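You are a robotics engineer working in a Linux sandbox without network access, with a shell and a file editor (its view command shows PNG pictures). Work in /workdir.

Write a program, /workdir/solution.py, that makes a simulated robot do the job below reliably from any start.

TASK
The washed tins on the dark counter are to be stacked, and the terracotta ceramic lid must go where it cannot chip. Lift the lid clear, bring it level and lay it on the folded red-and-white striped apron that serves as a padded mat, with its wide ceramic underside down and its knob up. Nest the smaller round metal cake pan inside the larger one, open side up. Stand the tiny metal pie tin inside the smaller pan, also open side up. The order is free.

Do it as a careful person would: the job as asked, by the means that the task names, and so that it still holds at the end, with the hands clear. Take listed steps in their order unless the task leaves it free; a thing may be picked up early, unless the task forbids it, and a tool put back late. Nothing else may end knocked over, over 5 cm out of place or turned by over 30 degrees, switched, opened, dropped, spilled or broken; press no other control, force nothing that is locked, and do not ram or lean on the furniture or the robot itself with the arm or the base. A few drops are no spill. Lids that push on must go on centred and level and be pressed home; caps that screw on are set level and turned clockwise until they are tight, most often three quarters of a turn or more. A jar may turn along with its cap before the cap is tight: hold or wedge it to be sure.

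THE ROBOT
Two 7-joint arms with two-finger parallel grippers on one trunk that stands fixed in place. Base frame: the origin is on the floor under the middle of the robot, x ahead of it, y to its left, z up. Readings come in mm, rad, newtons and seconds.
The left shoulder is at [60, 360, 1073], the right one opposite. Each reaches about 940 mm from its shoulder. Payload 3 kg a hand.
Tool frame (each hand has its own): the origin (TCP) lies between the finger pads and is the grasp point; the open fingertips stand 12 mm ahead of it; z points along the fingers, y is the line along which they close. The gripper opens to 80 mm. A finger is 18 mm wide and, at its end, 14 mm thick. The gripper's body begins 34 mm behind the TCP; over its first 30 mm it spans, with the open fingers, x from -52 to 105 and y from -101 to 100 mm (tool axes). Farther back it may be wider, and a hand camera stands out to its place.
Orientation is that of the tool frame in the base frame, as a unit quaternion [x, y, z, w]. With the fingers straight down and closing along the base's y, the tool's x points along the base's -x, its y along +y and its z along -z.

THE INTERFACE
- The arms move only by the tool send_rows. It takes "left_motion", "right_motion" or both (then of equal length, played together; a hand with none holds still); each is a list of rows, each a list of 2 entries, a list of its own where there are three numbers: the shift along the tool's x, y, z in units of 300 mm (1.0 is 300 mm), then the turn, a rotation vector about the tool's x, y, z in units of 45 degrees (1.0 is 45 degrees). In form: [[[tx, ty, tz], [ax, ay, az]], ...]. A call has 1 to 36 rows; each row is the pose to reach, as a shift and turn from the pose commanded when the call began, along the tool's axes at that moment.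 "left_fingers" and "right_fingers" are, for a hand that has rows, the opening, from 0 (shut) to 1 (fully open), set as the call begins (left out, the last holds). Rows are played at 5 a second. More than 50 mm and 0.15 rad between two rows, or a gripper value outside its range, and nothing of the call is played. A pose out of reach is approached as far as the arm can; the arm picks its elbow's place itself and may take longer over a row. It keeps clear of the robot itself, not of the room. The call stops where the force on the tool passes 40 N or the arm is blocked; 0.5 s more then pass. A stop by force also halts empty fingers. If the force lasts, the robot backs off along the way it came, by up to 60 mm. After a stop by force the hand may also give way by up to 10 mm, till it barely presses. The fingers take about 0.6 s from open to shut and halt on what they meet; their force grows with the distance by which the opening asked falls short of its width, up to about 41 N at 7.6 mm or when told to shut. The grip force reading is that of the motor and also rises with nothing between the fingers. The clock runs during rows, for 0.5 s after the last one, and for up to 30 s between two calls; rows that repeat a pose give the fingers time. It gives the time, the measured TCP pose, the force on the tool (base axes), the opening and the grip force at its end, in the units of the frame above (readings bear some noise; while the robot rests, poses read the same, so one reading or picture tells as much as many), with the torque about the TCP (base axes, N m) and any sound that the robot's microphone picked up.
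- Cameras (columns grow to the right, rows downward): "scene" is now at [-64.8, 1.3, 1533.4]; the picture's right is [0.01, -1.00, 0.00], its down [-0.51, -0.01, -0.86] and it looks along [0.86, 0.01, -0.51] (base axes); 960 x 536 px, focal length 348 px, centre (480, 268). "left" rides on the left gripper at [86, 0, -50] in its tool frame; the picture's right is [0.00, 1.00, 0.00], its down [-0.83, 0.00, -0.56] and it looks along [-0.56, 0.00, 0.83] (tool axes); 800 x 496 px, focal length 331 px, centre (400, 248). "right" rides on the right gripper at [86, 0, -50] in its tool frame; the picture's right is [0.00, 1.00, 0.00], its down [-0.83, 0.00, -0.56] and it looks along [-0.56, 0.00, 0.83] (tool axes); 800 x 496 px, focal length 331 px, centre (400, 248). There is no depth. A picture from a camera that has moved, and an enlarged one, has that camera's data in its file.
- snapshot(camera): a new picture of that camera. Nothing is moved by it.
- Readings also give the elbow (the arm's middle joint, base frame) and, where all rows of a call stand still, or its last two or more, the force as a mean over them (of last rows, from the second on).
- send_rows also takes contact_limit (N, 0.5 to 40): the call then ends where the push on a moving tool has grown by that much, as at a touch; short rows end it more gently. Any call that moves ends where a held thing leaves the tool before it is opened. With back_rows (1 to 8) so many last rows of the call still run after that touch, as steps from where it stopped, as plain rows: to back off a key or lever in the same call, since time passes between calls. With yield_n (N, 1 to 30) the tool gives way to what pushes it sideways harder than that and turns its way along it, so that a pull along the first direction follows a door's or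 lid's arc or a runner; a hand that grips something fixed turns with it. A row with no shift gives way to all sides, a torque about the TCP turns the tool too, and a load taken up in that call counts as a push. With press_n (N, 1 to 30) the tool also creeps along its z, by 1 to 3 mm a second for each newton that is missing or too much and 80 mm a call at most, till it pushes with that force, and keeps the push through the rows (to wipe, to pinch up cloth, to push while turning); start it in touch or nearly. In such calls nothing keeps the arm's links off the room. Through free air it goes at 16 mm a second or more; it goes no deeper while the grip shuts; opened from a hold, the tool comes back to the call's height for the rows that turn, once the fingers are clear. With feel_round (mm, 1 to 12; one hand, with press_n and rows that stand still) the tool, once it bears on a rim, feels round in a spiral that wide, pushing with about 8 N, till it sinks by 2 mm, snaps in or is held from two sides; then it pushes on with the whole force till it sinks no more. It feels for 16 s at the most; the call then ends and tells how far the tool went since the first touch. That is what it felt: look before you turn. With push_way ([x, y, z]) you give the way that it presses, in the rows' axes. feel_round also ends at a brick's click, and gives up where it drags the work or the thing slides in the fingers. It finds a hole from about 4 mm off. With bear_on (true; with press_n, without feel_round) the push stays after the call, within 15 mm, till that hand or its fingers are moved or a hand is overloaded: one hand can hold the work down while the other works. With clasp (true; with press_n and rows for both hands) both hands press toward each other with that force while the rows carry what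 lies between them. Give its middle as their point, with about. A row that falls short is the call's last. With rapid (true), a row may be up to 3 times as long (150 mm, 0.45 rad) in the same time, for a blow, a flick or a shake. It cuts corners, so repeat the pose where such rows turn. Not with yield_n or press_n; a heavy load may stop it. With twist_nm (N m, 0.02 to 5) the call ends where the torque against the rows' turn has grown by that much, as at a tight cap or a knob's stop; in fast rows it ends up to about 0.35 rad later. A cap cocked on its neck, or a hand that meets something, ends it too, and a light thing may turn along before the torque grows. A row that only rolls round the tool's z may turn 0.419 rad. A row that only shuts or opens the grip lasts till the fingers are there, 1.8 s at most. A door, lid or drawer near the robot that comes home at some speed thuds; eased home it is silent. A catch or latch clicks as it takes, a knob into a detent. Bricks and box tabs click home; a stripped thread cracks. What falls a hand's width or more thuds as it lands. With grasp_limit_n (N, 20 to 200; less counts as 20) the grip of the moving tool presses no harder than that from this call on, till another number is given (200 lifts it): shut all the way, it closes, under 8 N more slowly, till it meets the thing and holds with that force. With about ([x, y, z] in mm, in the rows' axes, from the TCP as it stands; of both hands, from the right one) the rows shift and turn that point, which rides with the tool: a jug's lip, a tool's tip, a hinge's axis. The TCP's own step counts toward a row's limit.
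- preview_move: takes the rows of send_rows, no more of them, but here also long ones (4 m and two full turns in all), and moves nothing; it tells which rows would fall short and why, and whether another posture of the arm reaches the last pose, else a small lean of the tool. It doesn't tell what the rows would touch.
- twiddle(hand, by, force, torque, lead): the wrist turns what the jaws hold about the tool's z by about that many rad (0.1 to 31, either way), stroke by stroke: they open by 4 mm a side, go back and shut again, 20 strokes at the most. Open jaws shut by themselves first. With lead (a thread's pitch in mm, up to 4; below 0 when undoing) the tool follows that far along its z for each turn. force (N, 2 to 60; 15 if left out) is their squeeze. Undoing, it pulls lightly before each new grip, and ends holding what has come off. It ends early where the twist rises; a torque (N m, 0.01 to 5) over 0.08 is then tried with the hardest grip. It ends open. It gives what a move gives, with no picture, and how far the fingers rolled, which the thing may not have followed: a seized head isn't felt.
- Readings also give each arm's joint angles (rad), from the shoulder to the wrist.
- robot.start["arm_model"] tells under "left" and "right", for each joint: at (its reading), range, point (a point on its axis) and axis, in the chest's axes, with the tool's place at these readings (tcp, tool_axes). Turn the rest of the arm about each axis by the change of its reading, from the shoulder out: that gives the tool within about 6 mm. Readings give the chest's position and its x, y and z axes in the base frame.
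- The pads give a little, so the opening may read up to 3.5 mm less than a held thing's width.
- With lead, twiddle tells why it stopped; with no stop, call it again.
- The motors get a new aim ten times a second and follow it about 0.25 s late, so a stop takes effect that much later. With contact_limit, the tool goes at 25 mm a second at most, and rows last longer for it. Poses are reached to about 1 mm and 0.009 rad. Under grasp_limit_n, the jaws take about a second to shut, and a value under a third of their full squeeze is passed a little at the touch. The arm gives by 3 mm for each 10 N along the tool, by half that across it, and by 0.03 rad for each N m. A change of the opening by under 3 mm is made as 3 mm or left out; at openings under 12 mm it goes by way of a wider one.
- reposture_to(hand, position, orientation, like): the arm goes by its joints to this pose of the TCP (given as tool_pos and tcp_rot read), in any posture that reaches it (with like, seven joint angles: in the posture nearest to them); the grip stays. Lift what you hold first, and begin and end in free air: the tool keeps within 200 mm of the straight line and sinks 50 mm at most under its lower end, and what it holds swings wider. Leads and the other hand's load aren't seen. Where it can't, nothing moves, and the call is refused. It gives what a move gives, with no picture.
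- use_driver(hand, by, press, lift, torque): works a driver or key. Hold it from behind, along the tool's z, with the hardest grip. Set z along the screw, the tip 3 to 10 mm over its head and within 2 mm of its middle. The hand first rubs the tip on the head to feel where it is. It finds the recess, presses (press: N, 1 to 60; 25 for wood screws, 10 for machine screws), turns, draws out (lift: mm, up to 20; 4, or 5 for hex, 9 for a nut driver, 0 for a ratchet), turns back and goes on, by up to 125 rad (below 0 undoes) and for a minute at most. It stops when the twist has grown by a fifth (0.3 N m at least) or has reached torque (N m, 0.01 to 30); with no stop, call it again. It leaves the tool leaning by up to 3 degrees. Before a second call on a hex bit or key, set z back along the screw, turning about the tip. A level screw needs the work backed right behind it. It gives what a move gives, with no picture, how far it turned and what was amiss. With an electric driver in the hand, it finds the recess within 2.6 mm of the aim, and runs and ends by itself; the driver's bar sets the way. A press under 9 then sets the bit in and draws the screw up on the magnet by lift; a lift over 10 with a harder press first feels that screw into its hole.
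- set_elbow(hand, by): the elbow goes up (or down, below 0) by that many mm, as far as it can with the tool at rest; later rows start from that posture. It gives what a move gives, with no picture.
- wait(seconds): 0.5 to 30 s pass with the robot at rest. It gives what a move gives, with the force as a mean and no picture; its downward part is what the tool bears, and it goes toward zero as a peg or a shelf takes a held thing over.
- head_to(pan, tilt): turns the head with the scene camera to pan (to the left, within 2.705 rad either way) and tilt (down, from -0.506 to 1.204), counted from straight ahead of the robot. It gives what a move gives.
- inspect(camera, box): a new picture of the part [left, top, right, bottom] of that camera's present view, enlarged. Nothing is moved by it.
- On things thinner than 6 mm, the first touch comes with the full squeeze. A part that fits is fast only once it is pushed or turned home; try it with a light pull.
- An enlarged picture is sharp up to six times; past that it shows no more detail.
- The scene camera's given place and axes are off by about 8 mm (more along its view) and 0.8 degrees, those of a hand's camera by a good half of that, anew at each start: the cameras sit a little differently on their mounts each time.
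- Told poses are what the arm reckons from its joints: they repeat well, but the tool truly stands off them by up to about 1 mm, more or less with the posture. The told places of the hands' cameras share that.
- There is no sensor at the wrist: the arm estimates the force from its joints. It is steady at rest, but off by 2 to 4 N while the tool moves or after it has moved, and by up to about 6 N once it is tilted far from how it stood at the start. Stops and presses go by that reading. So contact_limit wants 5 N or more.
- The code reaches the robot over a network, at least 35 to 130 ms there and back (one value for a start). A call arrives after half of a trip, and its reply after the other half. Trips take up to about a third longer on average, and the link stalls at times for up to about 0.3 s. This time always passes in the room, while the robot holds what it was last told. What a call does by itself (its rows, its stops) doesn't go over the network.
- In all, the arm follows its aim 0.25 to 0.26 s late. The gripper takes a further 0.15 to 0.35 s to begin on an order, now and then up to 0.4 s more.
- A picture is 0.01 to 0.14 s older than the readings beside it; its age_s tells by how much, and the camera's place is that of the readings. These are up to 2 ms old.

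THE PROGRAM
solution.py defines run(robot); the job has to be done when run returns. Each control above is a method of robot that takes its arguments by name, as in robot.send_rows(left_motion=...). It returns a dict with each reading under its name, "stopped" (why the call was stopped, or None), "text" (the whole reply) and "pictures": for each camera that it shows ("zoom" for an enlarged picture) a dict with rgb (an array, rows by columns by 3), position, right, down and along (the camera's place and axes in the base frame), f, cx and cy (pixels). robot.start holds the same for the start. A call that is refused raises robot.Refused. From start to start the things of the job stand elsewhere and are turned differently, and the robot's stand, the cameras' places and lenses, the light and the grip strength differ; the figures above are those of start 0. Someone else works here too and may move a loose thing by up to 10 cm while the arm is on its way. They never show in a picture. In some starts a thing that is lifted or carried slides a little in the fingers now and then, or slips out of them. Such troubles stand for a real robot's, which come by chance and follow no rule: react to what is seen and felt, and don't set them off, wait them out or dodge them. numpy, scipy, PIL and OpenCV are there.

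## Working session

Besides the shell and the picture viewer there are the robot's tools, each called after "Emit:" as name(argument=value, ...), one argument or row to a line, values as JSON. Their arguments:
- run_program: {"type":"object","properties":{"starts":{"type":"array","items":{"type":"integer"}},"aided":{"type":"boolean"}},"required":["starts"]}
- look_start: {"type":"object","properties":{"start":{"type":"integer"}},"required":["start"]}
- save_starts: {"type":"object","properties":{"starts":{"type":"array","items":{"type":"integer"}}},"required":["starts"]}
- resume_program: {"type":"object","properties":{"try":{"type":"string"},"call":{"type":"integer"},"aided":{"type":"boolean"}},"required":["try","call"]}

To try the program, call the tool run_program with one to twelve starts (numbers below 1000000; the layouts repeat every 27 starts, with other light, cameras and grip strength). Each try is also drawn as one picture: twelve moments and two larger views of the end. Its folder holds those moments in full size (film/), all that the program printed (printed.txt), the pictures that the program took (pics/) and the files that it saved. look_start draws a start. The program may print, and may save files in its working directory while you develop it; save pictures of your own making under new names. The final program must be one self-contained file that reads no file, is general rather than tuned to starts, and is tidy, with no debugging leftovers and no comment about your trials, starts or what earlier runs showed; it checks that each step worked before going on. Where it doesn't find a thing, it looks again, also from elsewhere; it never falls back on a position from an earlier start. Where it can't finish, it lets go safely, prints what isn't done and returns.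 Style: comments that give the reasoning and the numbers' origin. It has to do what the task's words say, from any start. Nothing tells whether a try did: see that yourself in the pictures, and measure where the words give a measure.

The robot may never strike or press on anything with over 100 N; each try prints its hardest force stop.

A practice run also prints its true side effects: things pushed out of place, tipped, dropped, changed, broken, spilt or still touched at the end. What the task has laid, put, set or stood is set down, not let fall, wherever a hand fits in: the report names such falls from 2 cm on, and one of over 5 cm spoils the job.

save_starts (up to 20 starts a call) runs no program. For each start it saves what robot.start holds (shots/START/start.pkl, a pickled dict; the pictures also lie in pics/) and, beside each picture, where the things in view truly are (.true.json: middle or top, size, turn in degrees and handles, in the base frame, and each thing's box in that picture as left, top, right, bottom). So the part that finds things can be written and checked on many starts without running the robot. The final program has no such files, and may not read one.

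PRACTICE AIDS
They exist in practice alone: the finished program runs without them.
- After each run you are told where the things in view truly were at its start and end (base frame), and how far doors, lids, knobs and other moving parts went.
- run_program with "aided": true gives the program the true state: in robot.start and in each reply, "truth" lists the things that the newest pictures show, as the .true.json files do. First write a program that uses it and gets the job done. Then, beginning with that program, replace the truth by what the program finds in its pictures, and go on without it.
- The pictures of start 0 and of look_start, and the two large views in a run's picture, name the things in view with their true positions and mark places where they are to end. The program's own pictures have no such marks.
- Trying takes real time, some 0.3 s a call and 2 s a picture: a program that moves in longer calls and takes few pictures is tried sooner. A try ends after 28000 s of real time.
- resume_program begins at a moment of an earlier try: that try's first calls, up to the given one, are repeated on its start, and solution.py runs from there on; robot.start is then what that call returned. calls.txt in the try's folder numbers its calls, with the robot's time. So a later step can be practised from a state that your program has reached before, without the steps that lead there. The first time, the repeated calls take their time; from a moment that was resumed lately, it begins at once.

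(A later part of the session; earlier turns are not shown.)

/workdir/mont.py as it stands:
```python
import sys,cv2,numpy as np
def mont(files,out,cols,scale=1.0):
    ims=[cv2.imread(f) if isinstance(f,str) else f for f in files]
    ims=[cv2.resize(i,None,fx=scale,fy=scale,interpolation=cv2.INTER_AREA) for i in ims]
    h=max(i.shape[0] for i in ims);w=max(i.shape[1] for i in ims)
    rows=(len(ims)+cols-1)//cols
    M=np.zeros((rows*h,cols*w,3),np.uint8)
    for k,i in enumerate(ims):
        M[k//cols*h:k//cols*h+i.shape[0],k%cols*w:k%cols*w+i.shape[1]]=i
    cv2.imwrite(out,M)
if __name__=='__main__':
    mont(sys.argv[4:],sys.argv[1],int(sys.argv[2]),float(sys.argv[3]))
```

View /workdir/v/a.png

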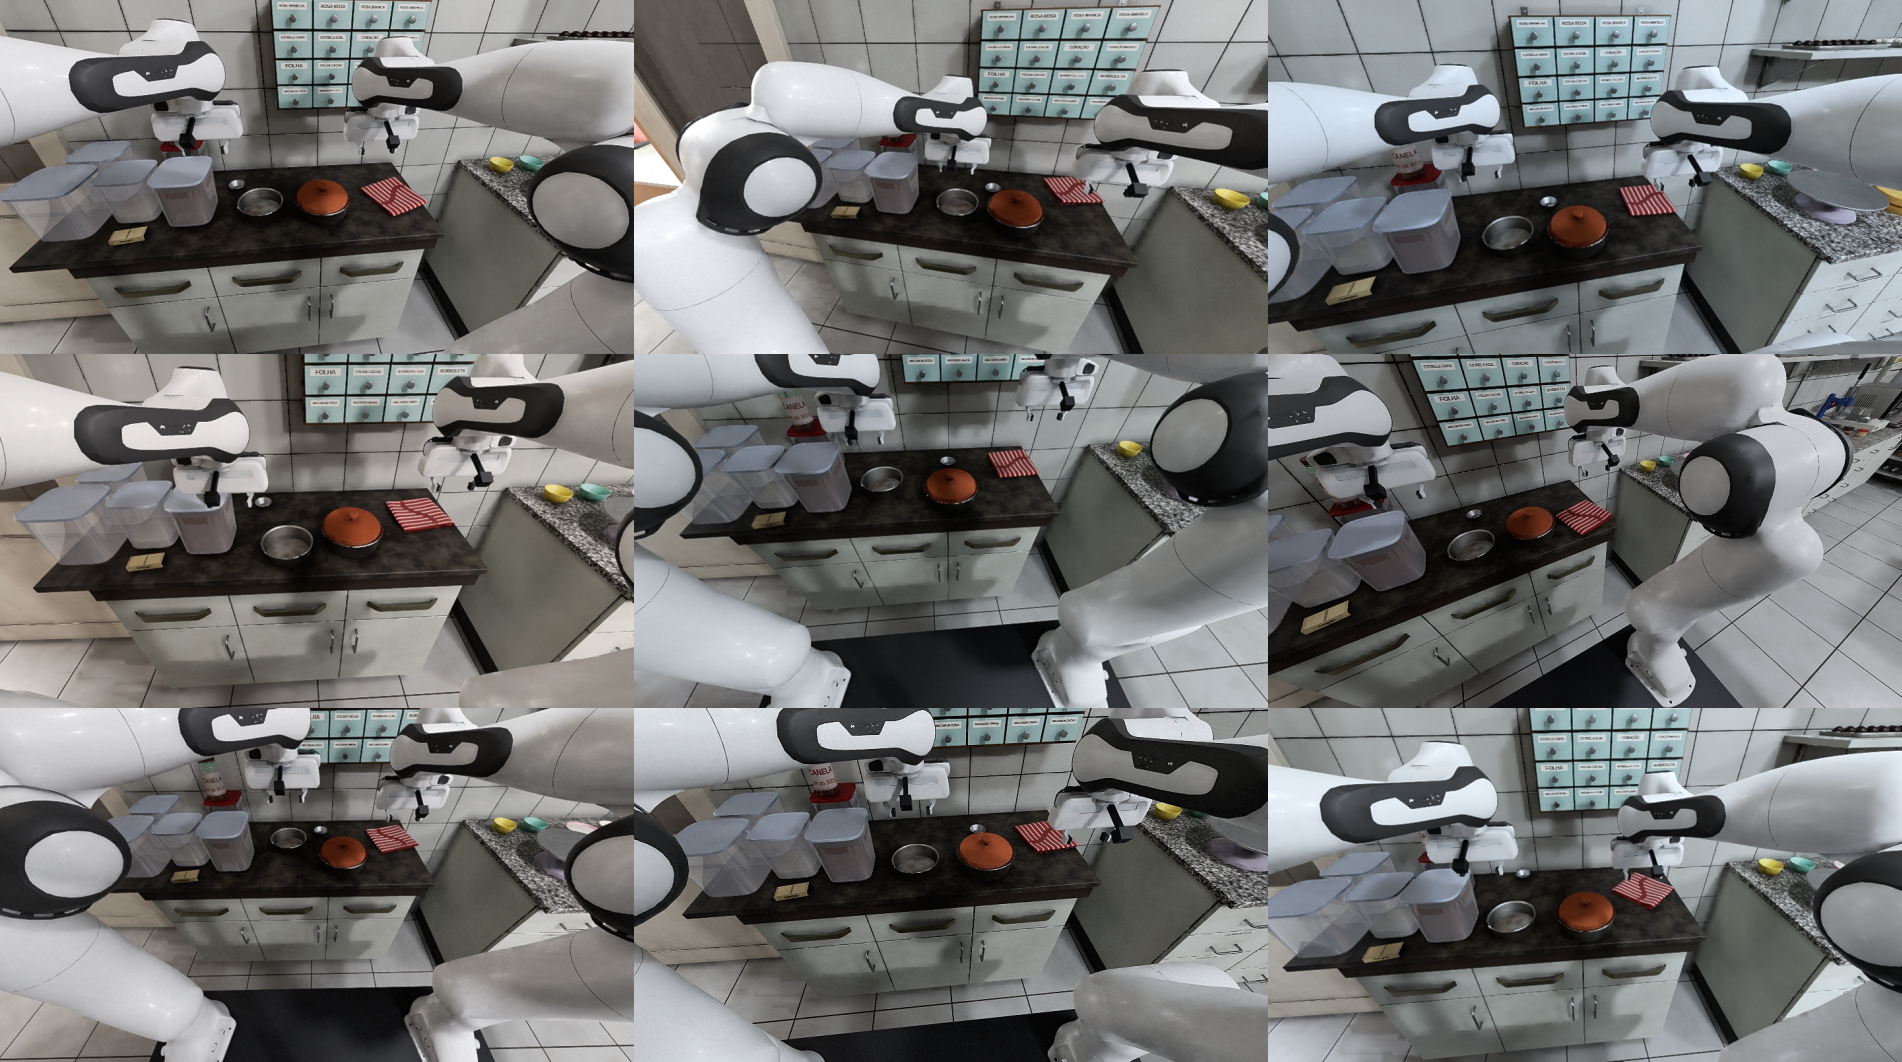

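View /workdir/v/b.png

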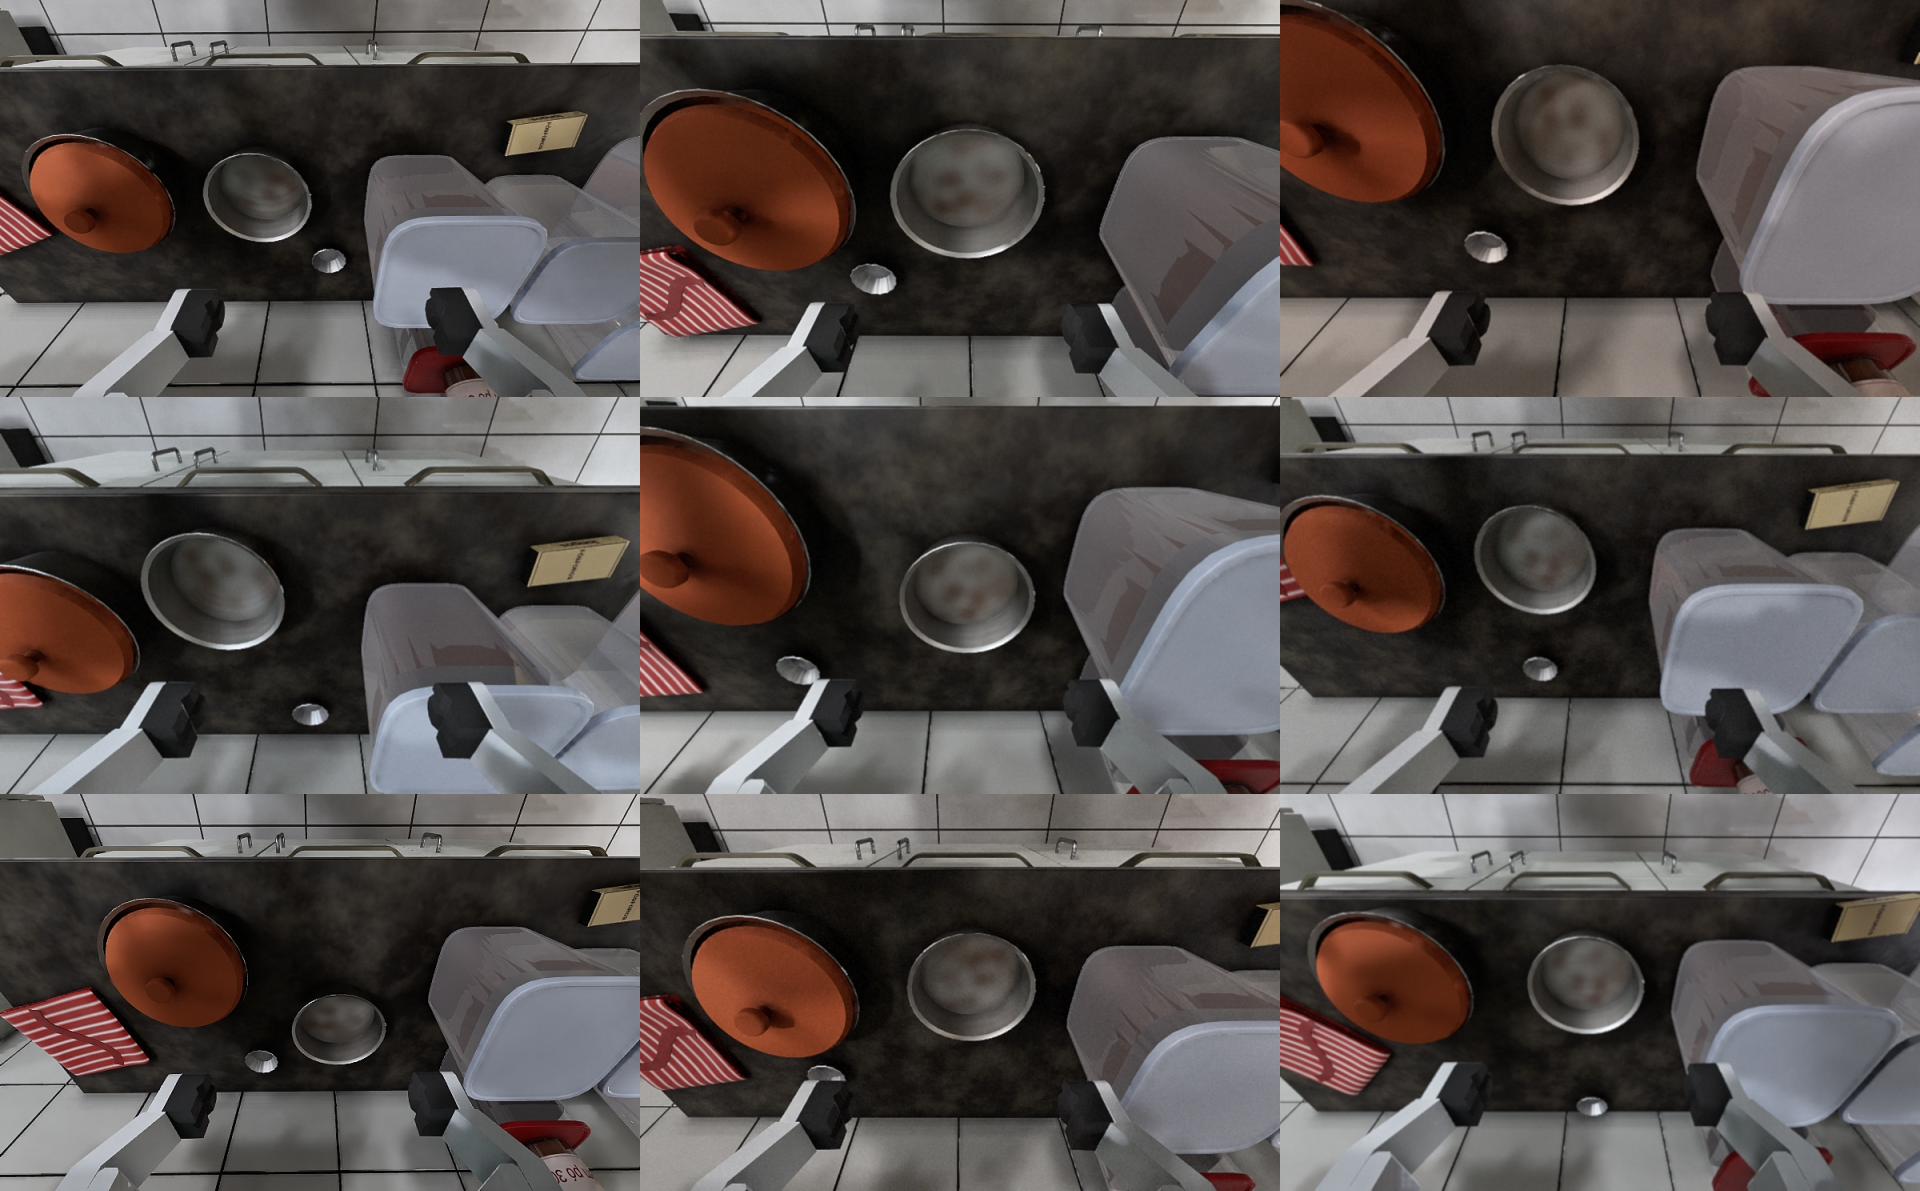

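```bash
cd /workdir; cat > explib.py <<'E'
import numpy as np, pickle, time
from scipy.spatial.transform import Rotation as Rot
def toolR(yaw,tilt,spin=0):
    return Rot.from_euler('z',yaw,degrees=True).as_matrix()@Rot.from_euler('y',-tilt,degrees=True).as_matrix()@np.diag([-1.,1,-1])@Rot.from_euler('z',spin,degrees=True).as_matrix()
class B:
    def __init__(s,r): s.r=r; s.s=dict(r.start); s.log=[]
    def call(s,name,**k):
        t=time.time(); o=getattr(s.r,name)(**k); s.s.update(o)
        s.log.append((name,k,{a:b for a,b in o.items() if a!='pictures'}))
        print(name,o.get('stopped'),list(o.get('pictures',{})),round(time.time()-t,2),o.get('time'))
        return o
    def pose(s,h): return np.array(s.s[h+'_tool_pos']),Rot.from_quat(s.s[h+'_tcp_rot']).as_matrix()
    def move(s,h,p,R=None,step=40,fingers=None,**k):
        p0,R0=s.pose(h); R=R0 if R is None else R
        d=R0.T@(np.array(p,float)-p0); w=Rot.from_matrix(R0.T@R).as_rotvec()
        n=int(max(1,np.ceil(np.linalg.norm(d)/step),np.ceil(np.linalg.norm(w)/0.12)))
        rows=[[list(d*i/n/300),list(w*i/n/(np.pi/4))] for i in range(1,n+1)]
        if n<36: rows.append(rows[-1])
        k[h+'_motion']=rows
        if fingers is not None: k[h+'_fingers']=fingers
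        o=s.call('send_rows',**k)
        p1,R1=s.pose(h)
        print('   ',h,np.round(p,1),'err',np.round(p1-p,1),np.round(np.degrees(Rot.from_matrix(R1@R.T).as_rotvec()),2),'F',o[h+'_contact_force'],'T',o[h+'_torque'],'w',o[h+'_grip_width'],o[h+'_finger_force'],o[h+'_joint angles'])
        return o
    def zoom(s,cam,P,half):
        pic=s.call('snapshot',camera=cam)['pictures'][cam]
        d=np.array(P,float)-pic['position']; z=d@pic['along']
        u=pic['cx']+pic['f']*(d@pic['right'])/z; v=pic['cy']+pic['f']*(d@pic['down'])/z; h=half*pic['f']/z
        H,W=pic['rgb'].shape[:2]
        box=[int(max(0,u-h)),int(max(0,v-h*0.62)),int(min(W,u+h)),int(min(H,v+h*0.62))]
        o=s.call('inspect',camera=cam,box=box); z=o['pictures']['zoom']
        print('   box',box,{a:(b if a!='rgb' else b.shape) for a,b in z.items()})
        return z
E
cat explib.py > solution.py; cat >> solution.py <<'E'
def run(robot):
    b=B(robot)
    T={t['name']:t for t in robot.start['truth']}
    lid=np.array(T['filter lid']['centre']); tin=np.array(T['empty pie tin']['centre']); sp=np.array(T['small cake pan']['centre']); ap=np.array(T['folded apron']['centre'])
    o=b.move('left',[480,200,1200],toolR(0,0))
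    print(o['text'])
    # side view of the lid
    b.move('right',[470,-250,1150],toolR(0,0))
    b.move('right',[470,-120,1080],toolR(0,40))
    b.zoom('right',lid,120)
    b.zoom('right',lid+[0,0,20],45)
    o=b.call('preview_move',right_motion=[[[0,0,0.5],[0,0,0]],[[0,0,3],[0,0,0]]]); print(o['text'], list(o))
    b.move('right',[450,-350,1150],toolR(0,0))
    b.move('left',[470,93,1050],toolR(0,25))
    b.zoom('left',sp,110)
    b.move('left',[690,68,1080],toolR(0,25))
    b.zoom('left',tin,50)
    b.move('left',[560,93,1150],toolR(0,-20))
    b.zoom('left',sp,130)
    b.move('left',[500,100,1150],toolR(0,0))
    b.move('left',[500,100,1150],toolR(0,0,-90))
    b.zoom('scene',[500,100,1230],220)
    b.zoom('right',[500,100,1200],220)
    pickle.dump(b.log,open('log.pkl','wb'))
E
```

```text
(no output)
```

Emit:
run_program(
  starts=[0],
  aided=true,
)

```text
start 0: the program crashed; ended at 19 s after 24 calls; force stops 0; side effects: none; picture: runs/003_start0/film.png
truly, at the start (base frame, mm): filter lid middle [611.0, -120.0, 993.0], turned 0.0 degrees; folded apron middle [608.0, -409.0, 915.0], turned 75.0 degrees; small cake pan middle [579.0, 93.0, 931.0], turned -106.0 degrees; empty pie tin middle [772.0, 68.0, 917.0], turned -110.0 degrees; dirty pan top [579.0, 93.0, 909.0], turned -106.0 degrees; cocoa tub lid middle [648.0, 365.0, 1086.0], turned 0.0 degrees; round cake pan middle [608.0, -120.0, 936.0], turned 0.0 degrees; pink macaron drawer middle [899.0, -38.0, 1273.0], slid to 0.0 (shut 0.0, open 115.0); cocoa tub middle [648.0, 365.0, 996.0], turned 0.0 degrees; green leaf drawer middle [899.0, -38.0, 1358.0], slid to 0.0 (shut 0.0, open 115.0); gold star drawer middle [899.0, -38.0, 1443.0], slid to 0.0 (shut 0.0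, open 115.0)
truly, at the end (base frame, mm): filter lid middle [611.0, -120.0, 993.0], turned 0.0 degrees; folded apron middle [608.0, -409.0, 915.0], turned 75.0 degrees; small cake pan middle [579.0, 93.0, 931.0], turned -106.0 degrees; empty pie tin middle [772.0, 68.0, 917.0], turned -110.0 degrees; dirty pan top [579.0, 93.0, 909.0], turned -106.0 degrees; cocoa tub lid middle [648.0, 365.0, 1086.0], turned 0.0 degrees; round cake pan middle [608.0, -120.0, 936.0], turned 0.0 degrees; cocoa tub middle [648.0, 365.0, 996.0], turned 0.0 degrees; pink macaron drawer middle [899.0, -38.0, 1273.0], slid to 0.0 (shut 0.0, open 115.0)
truly, parts that move: pink macaron drawer slides from 0 (shut) to 115 (open) mm: 0 at the start, 0 to 0 on the way, 0 at the end; green leaf drawer slides from 0 (shut) to 115 (open) mm: 0 at the start, 0 to 0 on the way, 0 at the end; gold star drawer slides from 0 (shut) to 115 (open) mm: 0 at the start, 0 to 0 on the way, 0 at the end; yellow macaron drawer slides from 0 (shut) to 115 (open) mm: 0 at the start, 0 to 0 on the way, 0 at the end; counter middle drawer slides from 0 (shut) to 330 (open) mm: 0 at the start, 0 to 0 on the way, 0 at the end; green macaron drawer slides from 0 (shut) to 115 (open) mm: 0 at the start, 0 to 0 on the way, 0 at the end; brown leaf drawer slides from 0 (shut) to 115 (open) mm: 0 at the start, 0 to 0 on the way, 0 at the end
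zoom'] 0.8 None
   box [330, 131, 465, 215] {'position': array([ 589.7,   67.9, 1089. ]), 'right': array([-0.005 ,  1.    ,  0.0019]), 'down': array([0.5084, 0.0009, 0.8611]), 'along': array([ 0.8611,  0.0053, -0.5084]), 'f': 1952.1, 'cx': 414.8, 'cy': 690.9, 'age_s': 0.032, 'rgb': (496, 800, 3)}
send_rows None [] 2.91 13.5
    left [ 560   93 1150] err [0.4 0.1 0.5] [ 0.02 -0.19  0.11] F [1.6, -0.6, -0.5] T [0.19, 0.38, -0.09] w 80.1 0.1 [0.12, 0.246, 0.363, 1.524, 0.073, 1.693, 0.487]
snapshot None ['left'] 0.83 None
inspect None ['zoom'] 0.75 None
   box [259, 168, 539, 342] {'position': array([ 495.2,   92.8, 1226.6]), 'right': array([-2.4e-03,  1.0e+00,  3.0e-04]), 'down': array([0.9683, 0.0022, 0.2498]), 'along': array([ 2.498e-01,  9.000e-04, -9.683e-01]), 'f': 942.4, 'cx': 402.9, 'cy': 228.0, 'age_s': 0.014, 'rgb': (496, 800, 3)}
send_rows None [] 2.05 15.1
    left [ 500  100 1150] err [ 0.   0.1 -0.2] [-0.23  0.11  0.11] F [0.2, -0.6, -0.1] T [0.42, 0.02, 0.07] w 80.1 0.0 [0.129, -0.169, 0.377, 2.044, 0.07, 1.257, 0.482]
send_rows None [] 4.61 18.7
    left [ 500  100 1150] err [ 0.3  0.3 -0.5] [ 0.16 -0.   -0.16] F [-1.0, 0.1, 0.8] T [-0.02, -0.23, -0.04] w 80.1 0.1 [0.016, -0.176, 0.483, 2.042, 0.084, 1.257, 2.035]
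snapshot None ['scene'] 1.06 None
inspect None ['zoom'] 0.82 None
   box [310, 179, 549, 327] {'position': array([-6.4800e+01,  1.3000e+00,  1.5334e+03]), 'right': array([ 0.0129, -0.9999,  0.    ]), 'down': array([-0.5093, -0.0066, -0.8606]), 'along': array([ 0.8605,  0.0111, -0.5093]), 'f': 1261.9, 'cx': 662.9, 'cy': 322.3, 'age_s': 0.028, 'rgb': (536, 960, 3)}
snapshot None ['right'] 0.71 None
Traceback (most recent call last):
  File "solution.py", line 56, in run
    b.zoom('right',[500,100,1200],220)
    ~~~~~~^^^^^^^^^^^^^^^^^^^^^^^^^^^^
  File "solution.py", line 31, in zoom
    o=s.call('inspect',camera=cam,box=box); z=o['pictures']['zoom']
  File "solution.py", line 8, in call
    t=time.time(); o=getattr(s.r,name)(**k); s.s.update(o)
                     ~~~~~~~~~~~~~~~~~^^^^^
Refused: 1366 is not a number from 0 to 800
```

```bash
cd /workdir; R=runs/003_start0; ls $R $R/pics $R/film; cut -c1-260 $R/printed.txt | head -75; cat $R/calls.txt | head -8
```

```text
runs/003_start0:
calls.txt
film
film.png
pics
printed.txt
solution.py

runs/003_start0/film:
00_0s.png
01_0s.png
02_5s.png
03_5s.png
04_11s.png
05_11s.png
06_19s.png
07_19s.png
08_19s.png
09_19s.png
10_19s.png
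11_19s.png

runs/003_start0/pics:
000_left.json
000_left.png
000_right.json
000_right.png
000_scene.json
000_scene.png
004_right.json
004_right.png
005_zoom.json
005_zoom.png
006_right.json
006_right.png
008_zoom.json
008_zoom.png
012_left.json
012_left.png
013_zoom.json
013_zoom.png
016_left.json
016_left.png
017_zoom.json
017_zoom.png
019_left.json
019_left.png
020_zoom.json
020_zoom.png
024_scene.json
024_scene.png
025_zoom.json
025_zoom.png
026_right.json
026_right.png
send_rows None [] 2.48 1.6
    left [ 480  200 1200] err [ 0.  -0.4 -0.2] [-0.11  0.11  0.  ] F [0.9, -0.4, 0.0] T [0.08, 0.11, 0.11] w 80.1 0.0 [0.332, -0.351, 0.026, 2.11, 0.01, 1.381, 0.356]
time: 1.6
left_tool_pos: [480.0, 199.6, 1199.8]
left_tcp_rot: [0.0, 1.0, -0.001, -0.001]
left_contact_force: [0.9, -0.4, 0.0]
left_torque: [0.08, 0.11, 0.11]
left_grip_width: 80.1
left_finger_force: 0.0
left_joint angles: [0.332, -0.351, 0.026, 2.11, 0.01, 1.381, 0.356]
left_elbow: [30.1, 368.1, 1398.2]
right_tool_pos: [416.9, -312.8, 1154.4]
right_tcp_rot: [-0.001, 1.0, 0.0, 0.0]
right_contact_force: [0.2, -0.6, 0.8]
right_torque: [0.11, -0.04, -0.04]
right_grip_width: 80.1
right_finger_force: 0.0
right_joint angles: [0.026, -0.635, 0.084, 2.454, 0.051, 1.323, 0.08]
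right_elbow: [-61.9, -355.8, 1376.0]
left joints allow a turn about the tool's z of: [4.189, -1.745]
chest position: [-0.0, -0.2, 1073.2]
chest axes: [[1.0, 0.0001, 0.0], [-0.0001, 1.0, 0.0], [0.0, 0.0, 1.0]]
head pan, tilt: [0.012, 0.534]
send_rows None [] 2.0 3.0
    right [ 470 -250 1150] err [ 0.5 -0.4 -0.2] [0.   0.   0.11] F [2.2, -0.9, 1.4] T [-0.19, 0.05, 0.13] w 80.1 0.1 [0.056, -0.429, 0.176, 2.302, 0.077, 1.265, 0.194]
send_rows None [] 2.85 4.9
    right [ 470 -120 1080] err [0.1 0.2 0.6] [-0.24  0.23 -0.33] F [-1.4, 1.6, 2.5] T [-0.16, -0.05, 0.05] w 80.1 0.1 [-0.115, -0.545, 0.703, 2.712, -0.162, 0.278, 0.764]
snapshot None ['right'] 0.8 None
inspect None ['zoom'] 0.69 None
   box [241, 147, 559, 344] {'position': array([ 371.5, -119.4, 1063.2]), 'right': array([ 0.0042,  1.    , -0.0041]), 'down': array([0.2759, 0.0027, 0.9611]), 'along': array([ 0.9611, -0.0052, -0.2759]), 'f': 831.7, 'cx': 400.0, 'cy': 254.3, 'age_s': 0.034, '
snapshot None ['right'] 0.77 None
inspect None ['zoom'] 0.73 None
   box [339, 234, 461, 310] {'position': array([ 371.5, -119.2, 1063.1]), 'right': array([ 0.0039,  1.    , -0.004 ]), 'down': array([0.2762, 0.0028, 0.9611]), 'along': array([ 0.9611, -0.0049, -0.2761]), 'f': 2157.6, 'cx': 400.0, 'cy': 91.4, 'age_s': 0.031, '
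preview_move None [] 0.53 None
right hand would fall short: row 2 (row 2: joint 2, 3 at its end (1 is at the shoulder); short by 305.0 mm and 0.0 rad; no clear posture reaches the last pose from here) ['stopped', 'text', 'right hand would fall short', 'truth', 'pictures']
send_rows None [] 2.98 7.3
    right [ 450 -350 1150] err [-0.2 -0.6 -1.8] [ 0.57 -0.34  0.23] F [1.0, 3.0, 1.1] T [-0.52, 0.04, -0.16] w 80.1 0.1 [0.052, -0.536, -0.028, 2.4, -0.005, 1.272, 0.028]
send_rows None [] 2.52 9.1
    left [ 470   93 1050] err [0.  0.6 0.1] [ 0.05  0.04 -0.22] F [-0.3, 0.0, -0.7] T [0.2, -0.06, 0.16] w 80.1 0.0 [0.279, -0.304, 0.332, 2.562, -0.3, 0.524, 0.846]
snapshot None ['left'] 1.14 None
inspect None ['zoom'] 0.91 None
   box [251, 152, 547, 335] {'position': array([ 369.4,   93.6, 1058.8]), 'right': array([0.0029, 1.    , 0.    ]), 'down': array([ 0.5105, -0.0015,  0.8598]), 'along': array([ 0.8598, -0.0024, -0.5105]), 'f': 893.5, 'cx': 402.7, 'cy': 260.2, 'age_s': 0.016, '
send_rows None [] 2.72 11.2
    left [ 690   68 1080] err [-0.2  0.8  0.4] [ 0.06 -0.07  0.25] F [0.2, -0.6, -1.5] T [0.09, -0.18, -0.12] w 80.1 0.1 [0.199, 0.269, 0.283, 1.824, -0.421, 0.702, 0.737]
snapshot None ['left'] 1.0 None
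inspect None ['zoom'] 0.8 None
   box [330, 131, 465, 215] {'position': array([ 589.7,   67.9, 1089. ]), 'right': array([-0.005 ,  1.    ,  0.0019]), 'down': array([0.5084, 0.0009, 0.8611]), 'along': array([ 0.8611,  0.0053, -0.5084]), 'f': 1952.1, 'cx': 414.8, 'cy': 690.9, 'age_s': 0.032, 
send_rows None [] 2.91 13.5
    left [ 560   93 1150] err [0.4 0.1 0.5] [ 0.02 -0.19  0.11] F [1.6, -0.6, -0.5] T [0.19, 0.38, -0.09] w 80.1 0.1 [0.12, 0.246, 0.363, 1.524, 0.073, 1.693, 0.487]
snapshot None ['left'] 0.83 None
inspect None ['zoom'] 0.75 None
   box [259, 168, 539, 342] {'position': array([ 495.2,   92.8, 1226.6]), 'right': array([-2.4e-03,  1.0e+00,  3.0e-04]), 'down': array([0.9683, 0.0022, 0.2498]), 'along': array([ 2.498e-01,  9.000e-04, -9.683e-01]), 'f': 942.4, 'cx': 402.9, 'cy': 228.0, 'age_
send_rows None [] 2.05 15.1
    left [ 500  100 1150] err [ 0.   0.1 -0.2] [-0.23  0.11  0.11] F [0.2, -0.6, -0.1] T [0.42, 0.02, 0.07] w 80.1 0.0 [0.129, -0.169, 0.377, 2.044, 0.07, 1.257, 0.482]
send_rows None [] 4.61 18.7
    left [ 500  100 1150] err [ 0.3  0.3 -0.5] [ 0.16 -0.   -0.16] F [-1.0, 0.1, 0.8] T [-0.02, -0.23, -0.04] w 80.1 0.1 [0.016, -0.176, 0.483, 2.042, 0.084, 1.257, 2.035]
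snapshot None ['scene'] 1.06 None
inspect None ['zoom'] 0.82 None
   box [310, 179, 549, 327] {'position': array([-6.4800e+01,  1.3000e+00,  1.5334e+03]), 'right': array([ 0.0129, -0.9999,  0.    ]), 'down': array([-0.5093, -0.0066, -0.8606]), 'along': array([ 0.8605,  0.0111, -0.5093]), 'f': 1261.9, 'cx': 662.9, 'cy': 322.3
snapshot None ['right'] 0.71 None
Traceback (most recent call last):
  File "solution.py", line 56, in run
    b.zoom('right',[500,100,1200],220)
    ~~~~~~^^^^^^^^^^^^^^^^^^^^^^^^^^^^
  File "solution.py", line 31, in zoom
    o=s.call('inspect',camera=cam,box=box); z=o['pictures']['zoom']
  File "solution.py", line 8, in call
    t=time.time(); o=getattr(s.r,name)(**k); s.s.update(o)
                     ~~~~~~~~~~~~~~~~~^^^^^
1 1.6 s send_rows
2 3.0 s send_rows
3 4.9 s send_rows
4 5.0 s snapshot
5 5.0 s inspect
6 5.1 s snapshot
7 5.1 s inspect
8 5.2 s preview_move
```

```bash
cd /workdir; R=runs/003_start0/pics; python3 mont.py v/a.png 2 1 $R/{005,008,013,017,020,025}_zoom.png
```

```text
(no output)
```

View /workdir/v/a.png

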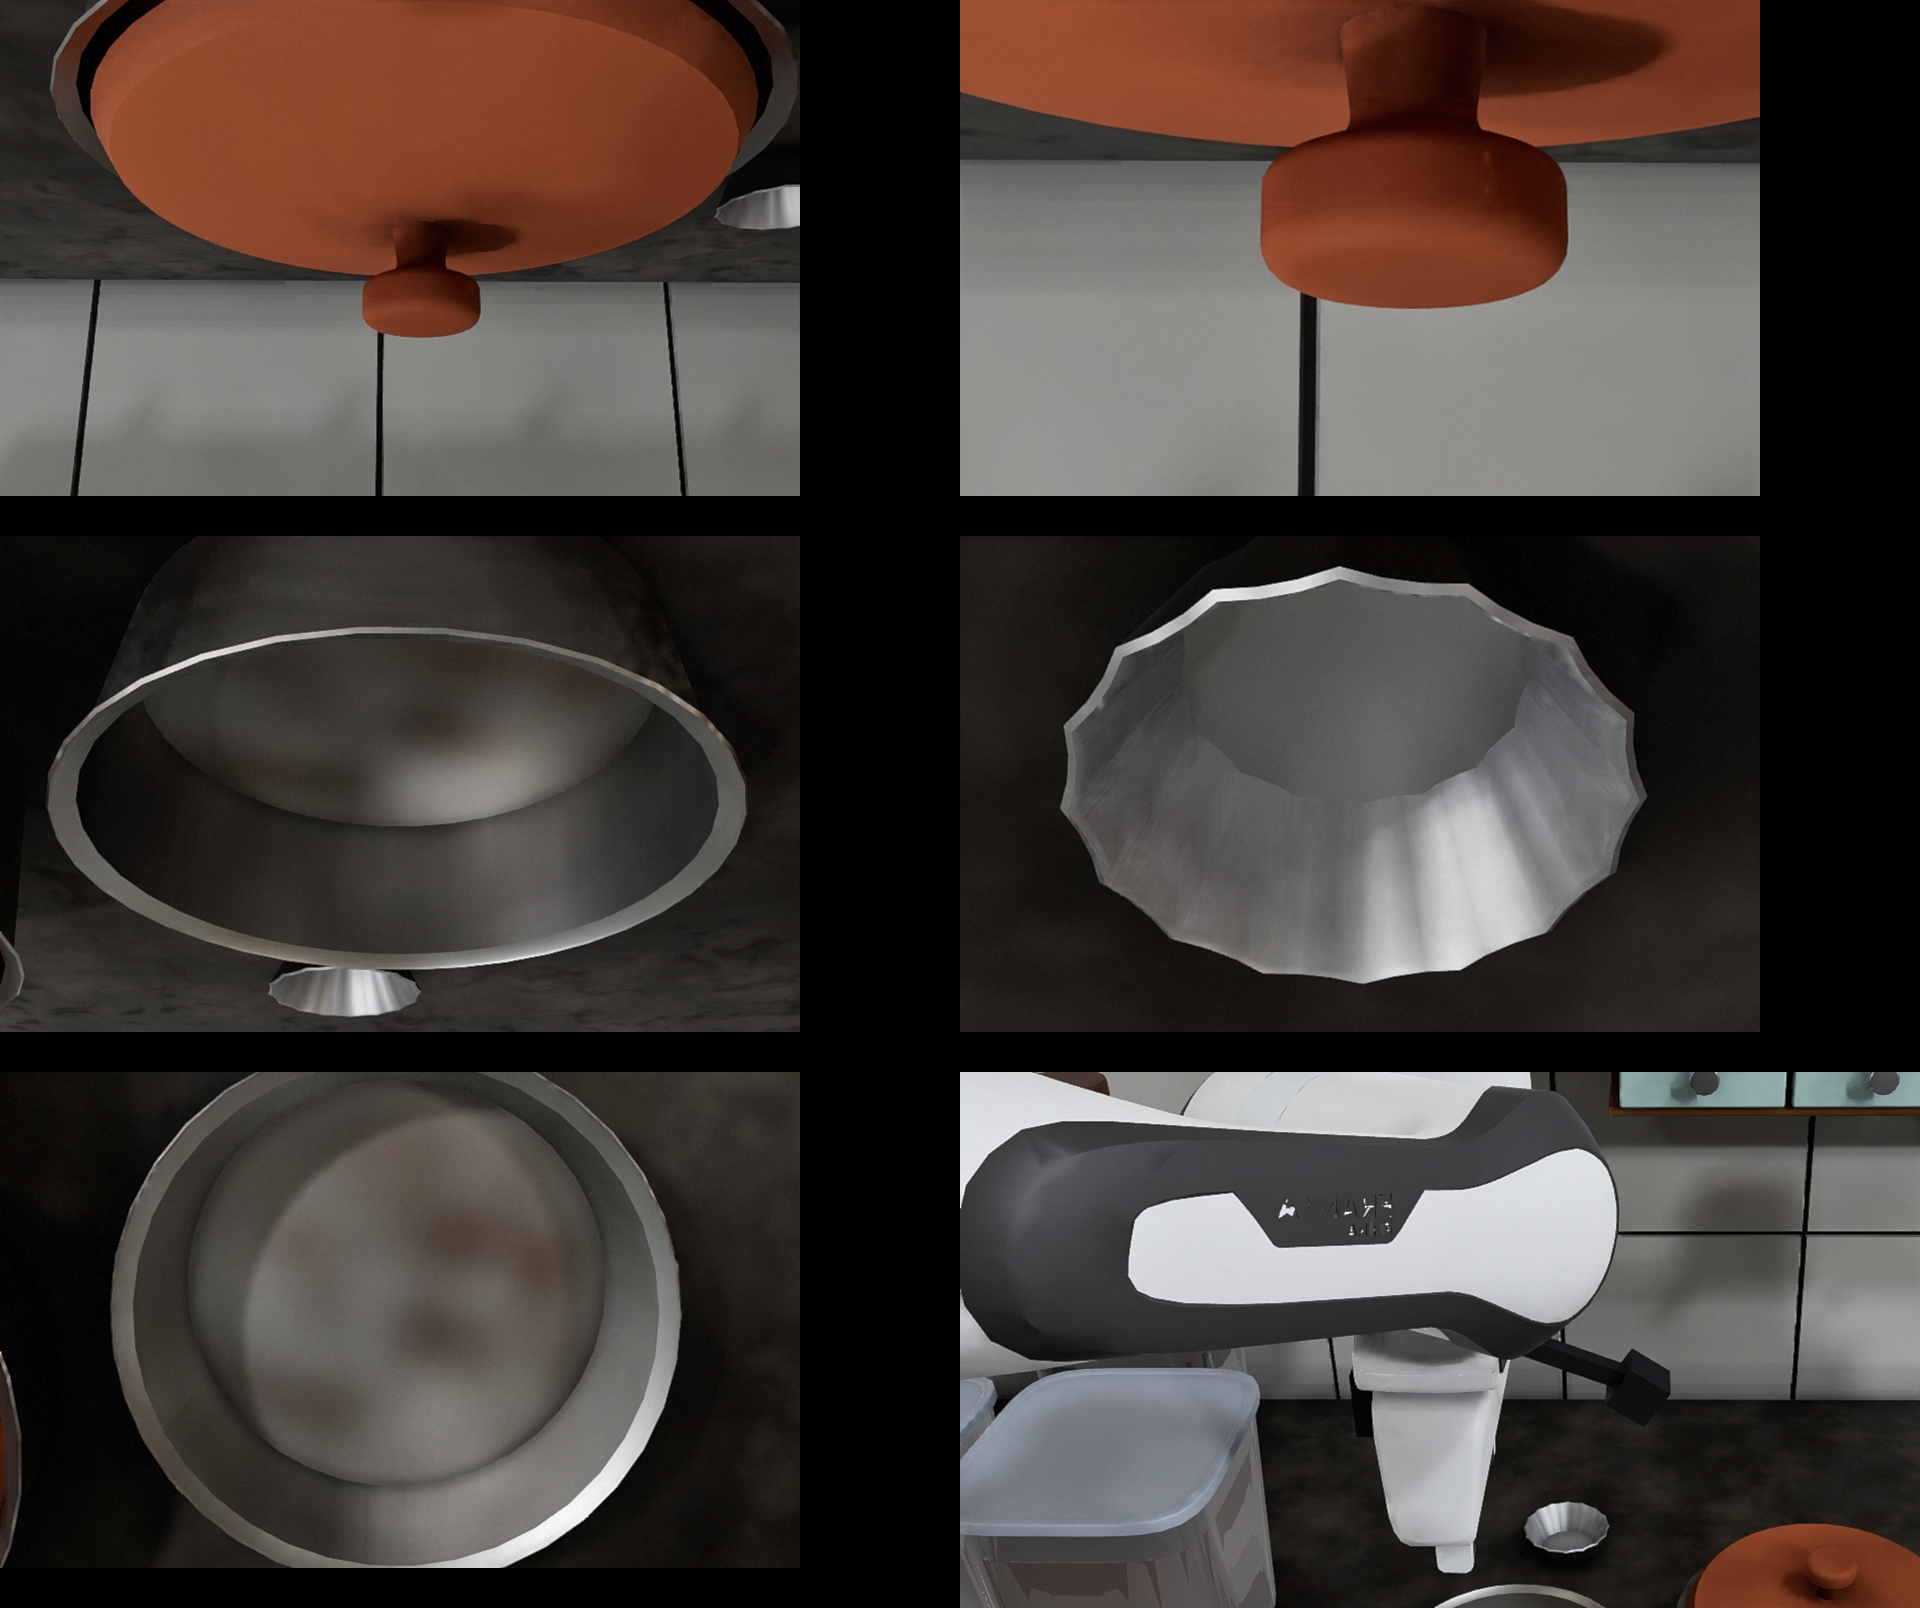

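```bash
cd /workdir; cat explib.py > solution.py; cat >> solution.py <<'E'
def run(robot):
    b=B(robot)
    T={t['name']:t for t in robot.start['truth']}
    b.move('right',[430,-300,1200],toolR(0,0))
    b.move('left',[470,130,1170],toolR(0,0))
    # right camera looks along +y at the left hand
    b.move('right',[450,-150,1230],toolR(90,30))
    b.move('right',[450,-130,1230],toolR(90,55))
    b.zoom('right',[470,130,1230],170)
    b.move('left',[470,130,1170],toolR(0,0,90),fingers=0.3)
    b.zoom('right',[470,130,1230],170)
    b.zoom('right',[470,130,1185],70)
    b.move('right',[450,-200,1230],toolR(90,30))
    b.move('right',[430,-300,1200],toolR(0,0))
    o=b.move('left',[560,130,1170],toolR(0,0,179),fingers=1)
    b.move('left',[620,60,1200],toolR(0,30,179))
    b.call('snapshot',camera='left')
    b.call('snapshot',camera='scene')
    b.move('left',[500,200,1200],toolR(0,0,179))
    b.move('right',[500,-300,1200],toolR(0,0,-90))
    b.move('right',[500,-300,1200],toolR(0,0,-179))
    b.move('right',[660,-260,1200],toolR(0,30,-179))
    b.call('snapshot',camera='right')
    b.call('snapshot',camera='scene')
    o=b.call('set_elbow',hand='right',by=100); print(o['text'])
    o=b.call('head_to',pan=0,tilt=0.6); print(o['text'])
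    b.call('snapshot',camera='scene')
    pickle.dump((robot.start,b.log),open('log.pkl','wb'))
E
```

```text
(no output)
```

Emit:
run_program(
  starts=[0],
  aided=true,
)

```text
start 0: the program ran to its end; ended at 34 s after 26 calls; force stops 0; side effects: none; picture: runs/004_start0/film.png
truly, at the start (base frame, mm): filter lid middle [611.0, -120.0, 993.0], turned 0.0 degrees; folded apron middle [608.0, -409.0, 915.0], turned 75.0 degrees; small cake pan middle [579.0, 93.0, 931.0], turned -106.0 degrees; empty pie tin middle [772.0, 68.0, 917.0], turned -110.0 degrees; dirty pan top [579.0, 93.0, 909.0], turned -106.0 degrees; cocoa tub lid middle [648.0, 365.0, 1086.0], turned 0.0 degrees; round cake pan middle [608.0, -120.0, 936.0], turned 0.0 degrees; pink macaron drawer middle [899.0, -38.0, 1273.0], slid to 0.0 (shut 0.0, open 115.0); cocoa tub middle [648.0, 365.0, 996.0], turned 0.0 degrees; green leaf drawer middle [899.0, -38.0, 1358.0], slid to 0.0 (shut 0.0, open 115.0); gold star drawer middle [899.0, -38.0, 1443.0], slid to 0.0 (shut 0.0, open 115.0)
truly, at the end (base frame, mm): filter lid middle [611.0, -120.0, 993.0], turned 0.0 degrees; folded apron middle [608.0, -409.0, 915.0], turned 75.0 degrees; small cake pan middle [579.0, 93.0, 931.0], turned -106.0 degrees; empty pie tin middle [772.0, 68.0, 917.0], turned -110.0 degrees; dirty pan top [579.0, 93.0, 909.0], turned -106.0 degrees; cocoa tub lid middle [648.0, 365.0, 1086.0], turned 0.0 degrees; yellow macaron drawer middle [899.0, -294.0, 1273.0], slid to 0.0 (shut 0.0, open 115.0); green macaron drawer middle [899.0, -166.0, 1273.0], slid to 0.0 (shut 0.0, open 115.0); purple butterfly drawer middle [899.0, -294.0, 1358.0], slid to 0.0 (shut 0.0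, open 115.0); brown leaf drawer middle [899.0, -166.0, 1358.0], slid to 0.0 (shut 0.0, open 115.0); cocoa tub middle [648.0, 365.0, 996.0], turned 0.0 degrees; round cake pan middle [608.0, -120.0, 936.0], turned 0.0 degrees; orange butterfly drawer middle [899.0, -422.0, 1358.0], slid to 0.0 (shut 0.0, open 115.0); pink macaron drawer middle [899.0, -38.0, 1273.0], slid to 0.0 (shut 0.0, open 115.0); red heart drawer middle [899.0, -294.0, 1443.0], slid to 0.0 (shut 0.0, open 115.0); blue star drawer middle [899.0, -166.0, 1443.0], slid to 0.0 (shut 0.0, open 115.0)
truly, parts that move: pink macaron drawer slides from 0 (shut) to 115 (open) mm: 0 at the start, 0 to 0 on the way, 0 at the end; green leaf drawer slides from 0 (shut) to 115 (open) mm: 0 at the start, 0 to 0 on the way, 0 at the end; gold star drawer slides from 0 (shut) to 115 (open) mm: 0 at the start, 0 to 0 on the way, 0 at the end; green macaron drawer slides from 0 (shut) to 115 (open) mm: 0 at the start, 0 to 0 on the way, 0 at the end; brown leaf drawer slides from 0 (shut) to 115 (open) mm: 0 at the start, 0 to 0 on the way, 0 at the end; blue star drawer slides from 0 (shut) to 115 (open) mm: 0 at the start, 0 to 0 on the way, 0 at the end; red rose drawer slides from 0 (shut) to 115 (open) mm: 0 at the start, 0 to 0 on the way, 0 at the end; yellow macaron drawer slides from 0 (shut) to 115 (open) mm: 0 at the start, 0 to 0 on the way, 0 at the end
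0 1200] err [-0.3  1.2  0.9] [-0.34 -0.    0.03] F [1.1, -1.0, -1.5] T [0.43, 0.13, -0.03] w 79.6 0.1 [0.646, -0.307, -0.26, 2.056, -0.075, 1.382, -2.712]
send_rows None [] 4.76 27.2
    right [ 500 -300 1200] err [-0.6  0.5  0.2] [-0.24  0.24 -0.16] F [-2.2, 0.9, 2.3] T [-0.33, -0.28, 0.12] w 80.1 0.1 [0.3, -0.372, -0.136, 2.124, -0.052, 1.389, -1.384]
send_rows None [] 4.58 30.6
    right [ 500 -300 1200] err [ 0.1 -0.7 -0.1] [ 0.23 -0.    0.2 ] F [-0.7, 1.0, 1.4] T [-0.22, -0.21, -0.11] w 80.1 0.1 [0.536, -0.393, -0.337, 2.124, -0.124, 1.389, -2.882]
send_rows None [] 2.29 32.3
    right [ 660 -260 1200] err [0.4 0.6 0.3] [ 0.15 -0.27  0.21] F [-0.5, 0.1, 2.1] T [-0.06, -0.01, 0.01] w 80.1 0.0 [0.532, -0.134, -0.337, 2.061, -0.209, 0.696, -2.815]
snapshot None ['right'] 0.81 None
snapshot None ['scene'] 0.82 None
set_elbow None [] 1.24 33.3
time: 33.3
left_tool_pos: [500.2, 200.9, 1200.6]
left_tcp_rot: [1.0, 0.009, -0.001, 0.002]
left_contact_force: [0.2, -1.6, -0.3]
left_torque: [0.33, 0.23, -0.04]
left_grip_width: 79.6
left_finger_force: 0.1
left_joint angles: [0.646, -0.305, -0.26, 2.054, -0.075, 1.384, -2.712]
left_elbow: [58.1, 388.1, 1398.0]
right_tool_pos: [660.3, -259.5, 1200.6]
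right_tcp_rot: [0.965, -0.007, 0.262, -0.004]
right_contact_force: [-0.6, 0.1, 2.2]
right_torque: [-0.08, -0.01, 0.02]
right_grip_width: 80.1
right_finger_force: 0.1
right_joint angles: [0.532, -0.136, -0.337, 2.063, -0.211, 0.695, -2.815]
right_elbow: [104.0, -365.9, 1396.9]
right hand out of reach, approached as far as the arm can: row 1
chest position: [-0.0, -0.2, 1073.2]
chest axes: [[1.0, 0.0, 0.0], [0.0, 1.0, 0.0], [0.0, 0.0, 1.0]]
head pan, tilt: [0.012, 0.534]
head_to None [] 1.53 34.4
time: 34.4
left_tool_pos: [500.2, 200.9, 1200.6]
left_tcp_rot: [1.0, 0.009, -0.001, 0.002]
left_contact_force: [0.3, -1.6, -0.4]
left_torque: [0.33, 0.23, -0.03]
left_grip_width: 79.6
left_finger_force: 0.0
left_joint angles: [0.646, -0.305, -0.26, 2.054, -0.075, 1.384, -2.712]
left_elbow: [58.1, 388.1, 1398.0]
right_tool_pos: [660.3, -259.5, 1200.6]
right_tcp_rot: [0.965, -0.007, 0.262, -0.004]
right_contact_force: [-0.6, 0.0, 2.2]
right_torque: [-0.07, -0.01, 0.0]
right_grip_width: 80.1
right_finger_force: 0.0
right_joint angles: [0.532, -0.136, -0.337, 2.063, -0.211, 0.695, -2.815]
right_elbow: [104.0, -365.9, 1396.9]
chest position: [-0.0, -0.2, 1073.2]
chest axes: [[1.0, 0.0, 0.0], [0.0, 1.0, 0.0], [0.0, 0.0, 1.0]]
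head pan, tilt: [0.0, 0.6]
snapshot None ['scene'] 0.81 None
```

```bash
cd /workdir; R=runs/004_start0; ls $R $R/pics | tr '\n' ' '; grep -E "^    (left|right)" $R/printed.txt | cut -c1-220
```

```text
runs/004_start0: calls.txt film film.png log.pkl pics printed.txt solution.py  runs/004_start0/pics: 000_left.json 000_left.png 000_right.json 000_right.png 000_scene.json 000_scene.png 006_right.json 006_right.png 007_zoom.json 007_zoom.png 010_right.json 010_right.png 011_zoom.json 011_zoom.png 012_right.json 012_right.png 013_zoom.json 013_zoom.png 020_left.json 020_left.png 021_scene.json 021_scene.png 028_right.json 028_right.png 029_scene.json 029_scene.png 032_scene.json 032_scene.png     right [ 430 -300 1200] err [-0.2  0.1  0.5] [0.   0.   0.11] F [-0.6, 1.0, 2.1] T [-0.13, -0.23, -0.03] w 80.1 0.1 [0.031, -0.588, 0.099, 2.302, 0.056, 1.426, 0.105]
    left [ 470  130 1170] err [-0.5  0.4  0.2] [-0.11  0.11  0.11] F [1.4, -1.4, -0.8] T [0.26, -0.09, 0.02] w 80.1 0.0 [0.391, -0.29, 0.105, 2.128, 0.033, 1.304, 0.485]
    right [ 450 -150 1230] err [ 1.  -0.3 -0.6] [ 0.08  0.12 -0.14] F [-3.2, 0.9, 0.5] T [-0.13, -0.36, -0.11] w 80.1 0.1 [0.572, -0.503, -0.216, 2.253, 0.412, 1.208, -1.309]
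    right [ 450 -130 1230] err [ 0.  -0.4  0.1] [-0.09 -0.18 -0.  ] F [1.8, 2.0, -1.0] T [-0.15, 0.17, 0.13] w 80.1 0.0 [0.689, -0.56, -0.368, 2.396, 0.822, 1.054, -1.576]
    left [ 470  130 1170] err [ 0.  -0.6 -0.1] [-0.24 -0.08 -0.  ] F [1.1, -0.4, 0.4] T [0.13, -0.01, -0.18] w 24.4 0.0 [0.559, -0.288, -0.042, 2.128, -0.01, 1.299, -1.049]
    right [ 450 -200 1230] err [-0.4  0.1  0.2] [ 0.08 -0.19 -0.22] F [-1.6, 1.7, 0.8] T [-0.22, -0.05, -0.11] w 80.1 0.2 [0.531, -0.555, -0.276, 2.276, 0.375, 1.264, -1.375]
    right [ 430 -300 1200] err [ 0.6  0.1 -0.1] [-0.11  0.23  0.  ] F [1.1, 0.8, 2.6] T [-0.1, 0.03, 0.14] w 80.1 0.1 [0.017, -0.583, 0.11, 2.299, 0.059, 1.428, 0.101]
    left [ 560  130 1170] err [0.1 0.3 0.3] [ 0.34  0.23 -0.08] F [0.3, -0.4, -0.8] T [0.15, 0.03, -0.07] w 79.6 0.0 [0.611, -0.037, -0.176, 1.855, -0.01, 1.326, -2.69]
    left [ 620   60 1200] err [-0.6 -0.9 -0.2] [-0.07 -0.27 -0.07] F [-1.9, -1.4, -1.9] T [0.18, -0.3, 0.0] w 79.6 0.1 [0.644, -0.021, -0.099, 1.918, -0.367, 0.813, -2.386]
    left [ 500  200 1200] err [-0.3  1.2  0.9] [-0.34 -0.    0.03] F [1.1, -1.0, -1.5] T [0.43, 0.13, -0.03] w 79.6 0.1 [0.646, -0.307, -0.26, 2.056, -0.075, 1.382, -2.712]
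    right [ 500 -300 1200] err [-0.6  0.5  0.2] [-0.24  0.24 -0.16] F [-2.2, 0.9, 2.3] T [-0.33, -0.28, 0.12] w 80.1 0.1 [0.3, -0.372, -0.136, 2.124, -0.052, 1.389, -1.384]
    right [ 500 -300 1200] err [ 0.1 -0.7 -0.1] [ 0.23 -0.    0.2 ] F [-0.7, 1.0, 1.4] T [-0.22, -0.21, -0.11] w 80.1 0.1 [0.536, -0.393, -0.337, 2.124, -0.124, 1.389, -2.882]
    right [ 660 -260 1200] err [0.4 0.6 0.3] [ 0.15 -0.27  0.21] F [-0.5, 0.1, 2.1] T [-0.06, -0.01, 0.01] w 80.1 0.0 [0.532, -0.134, -0.337, 2.061, -0.209, 0.696, -2.815]
```

```bash
cd /workdir; R=runs/004_start0/pics; python3 mont.py v/a.png 2 0.9 $R/{007,011,013}_zoom.png $R/020_left.png $R/028_right.png $R/032_scene.png
```

```text
(no output)
```

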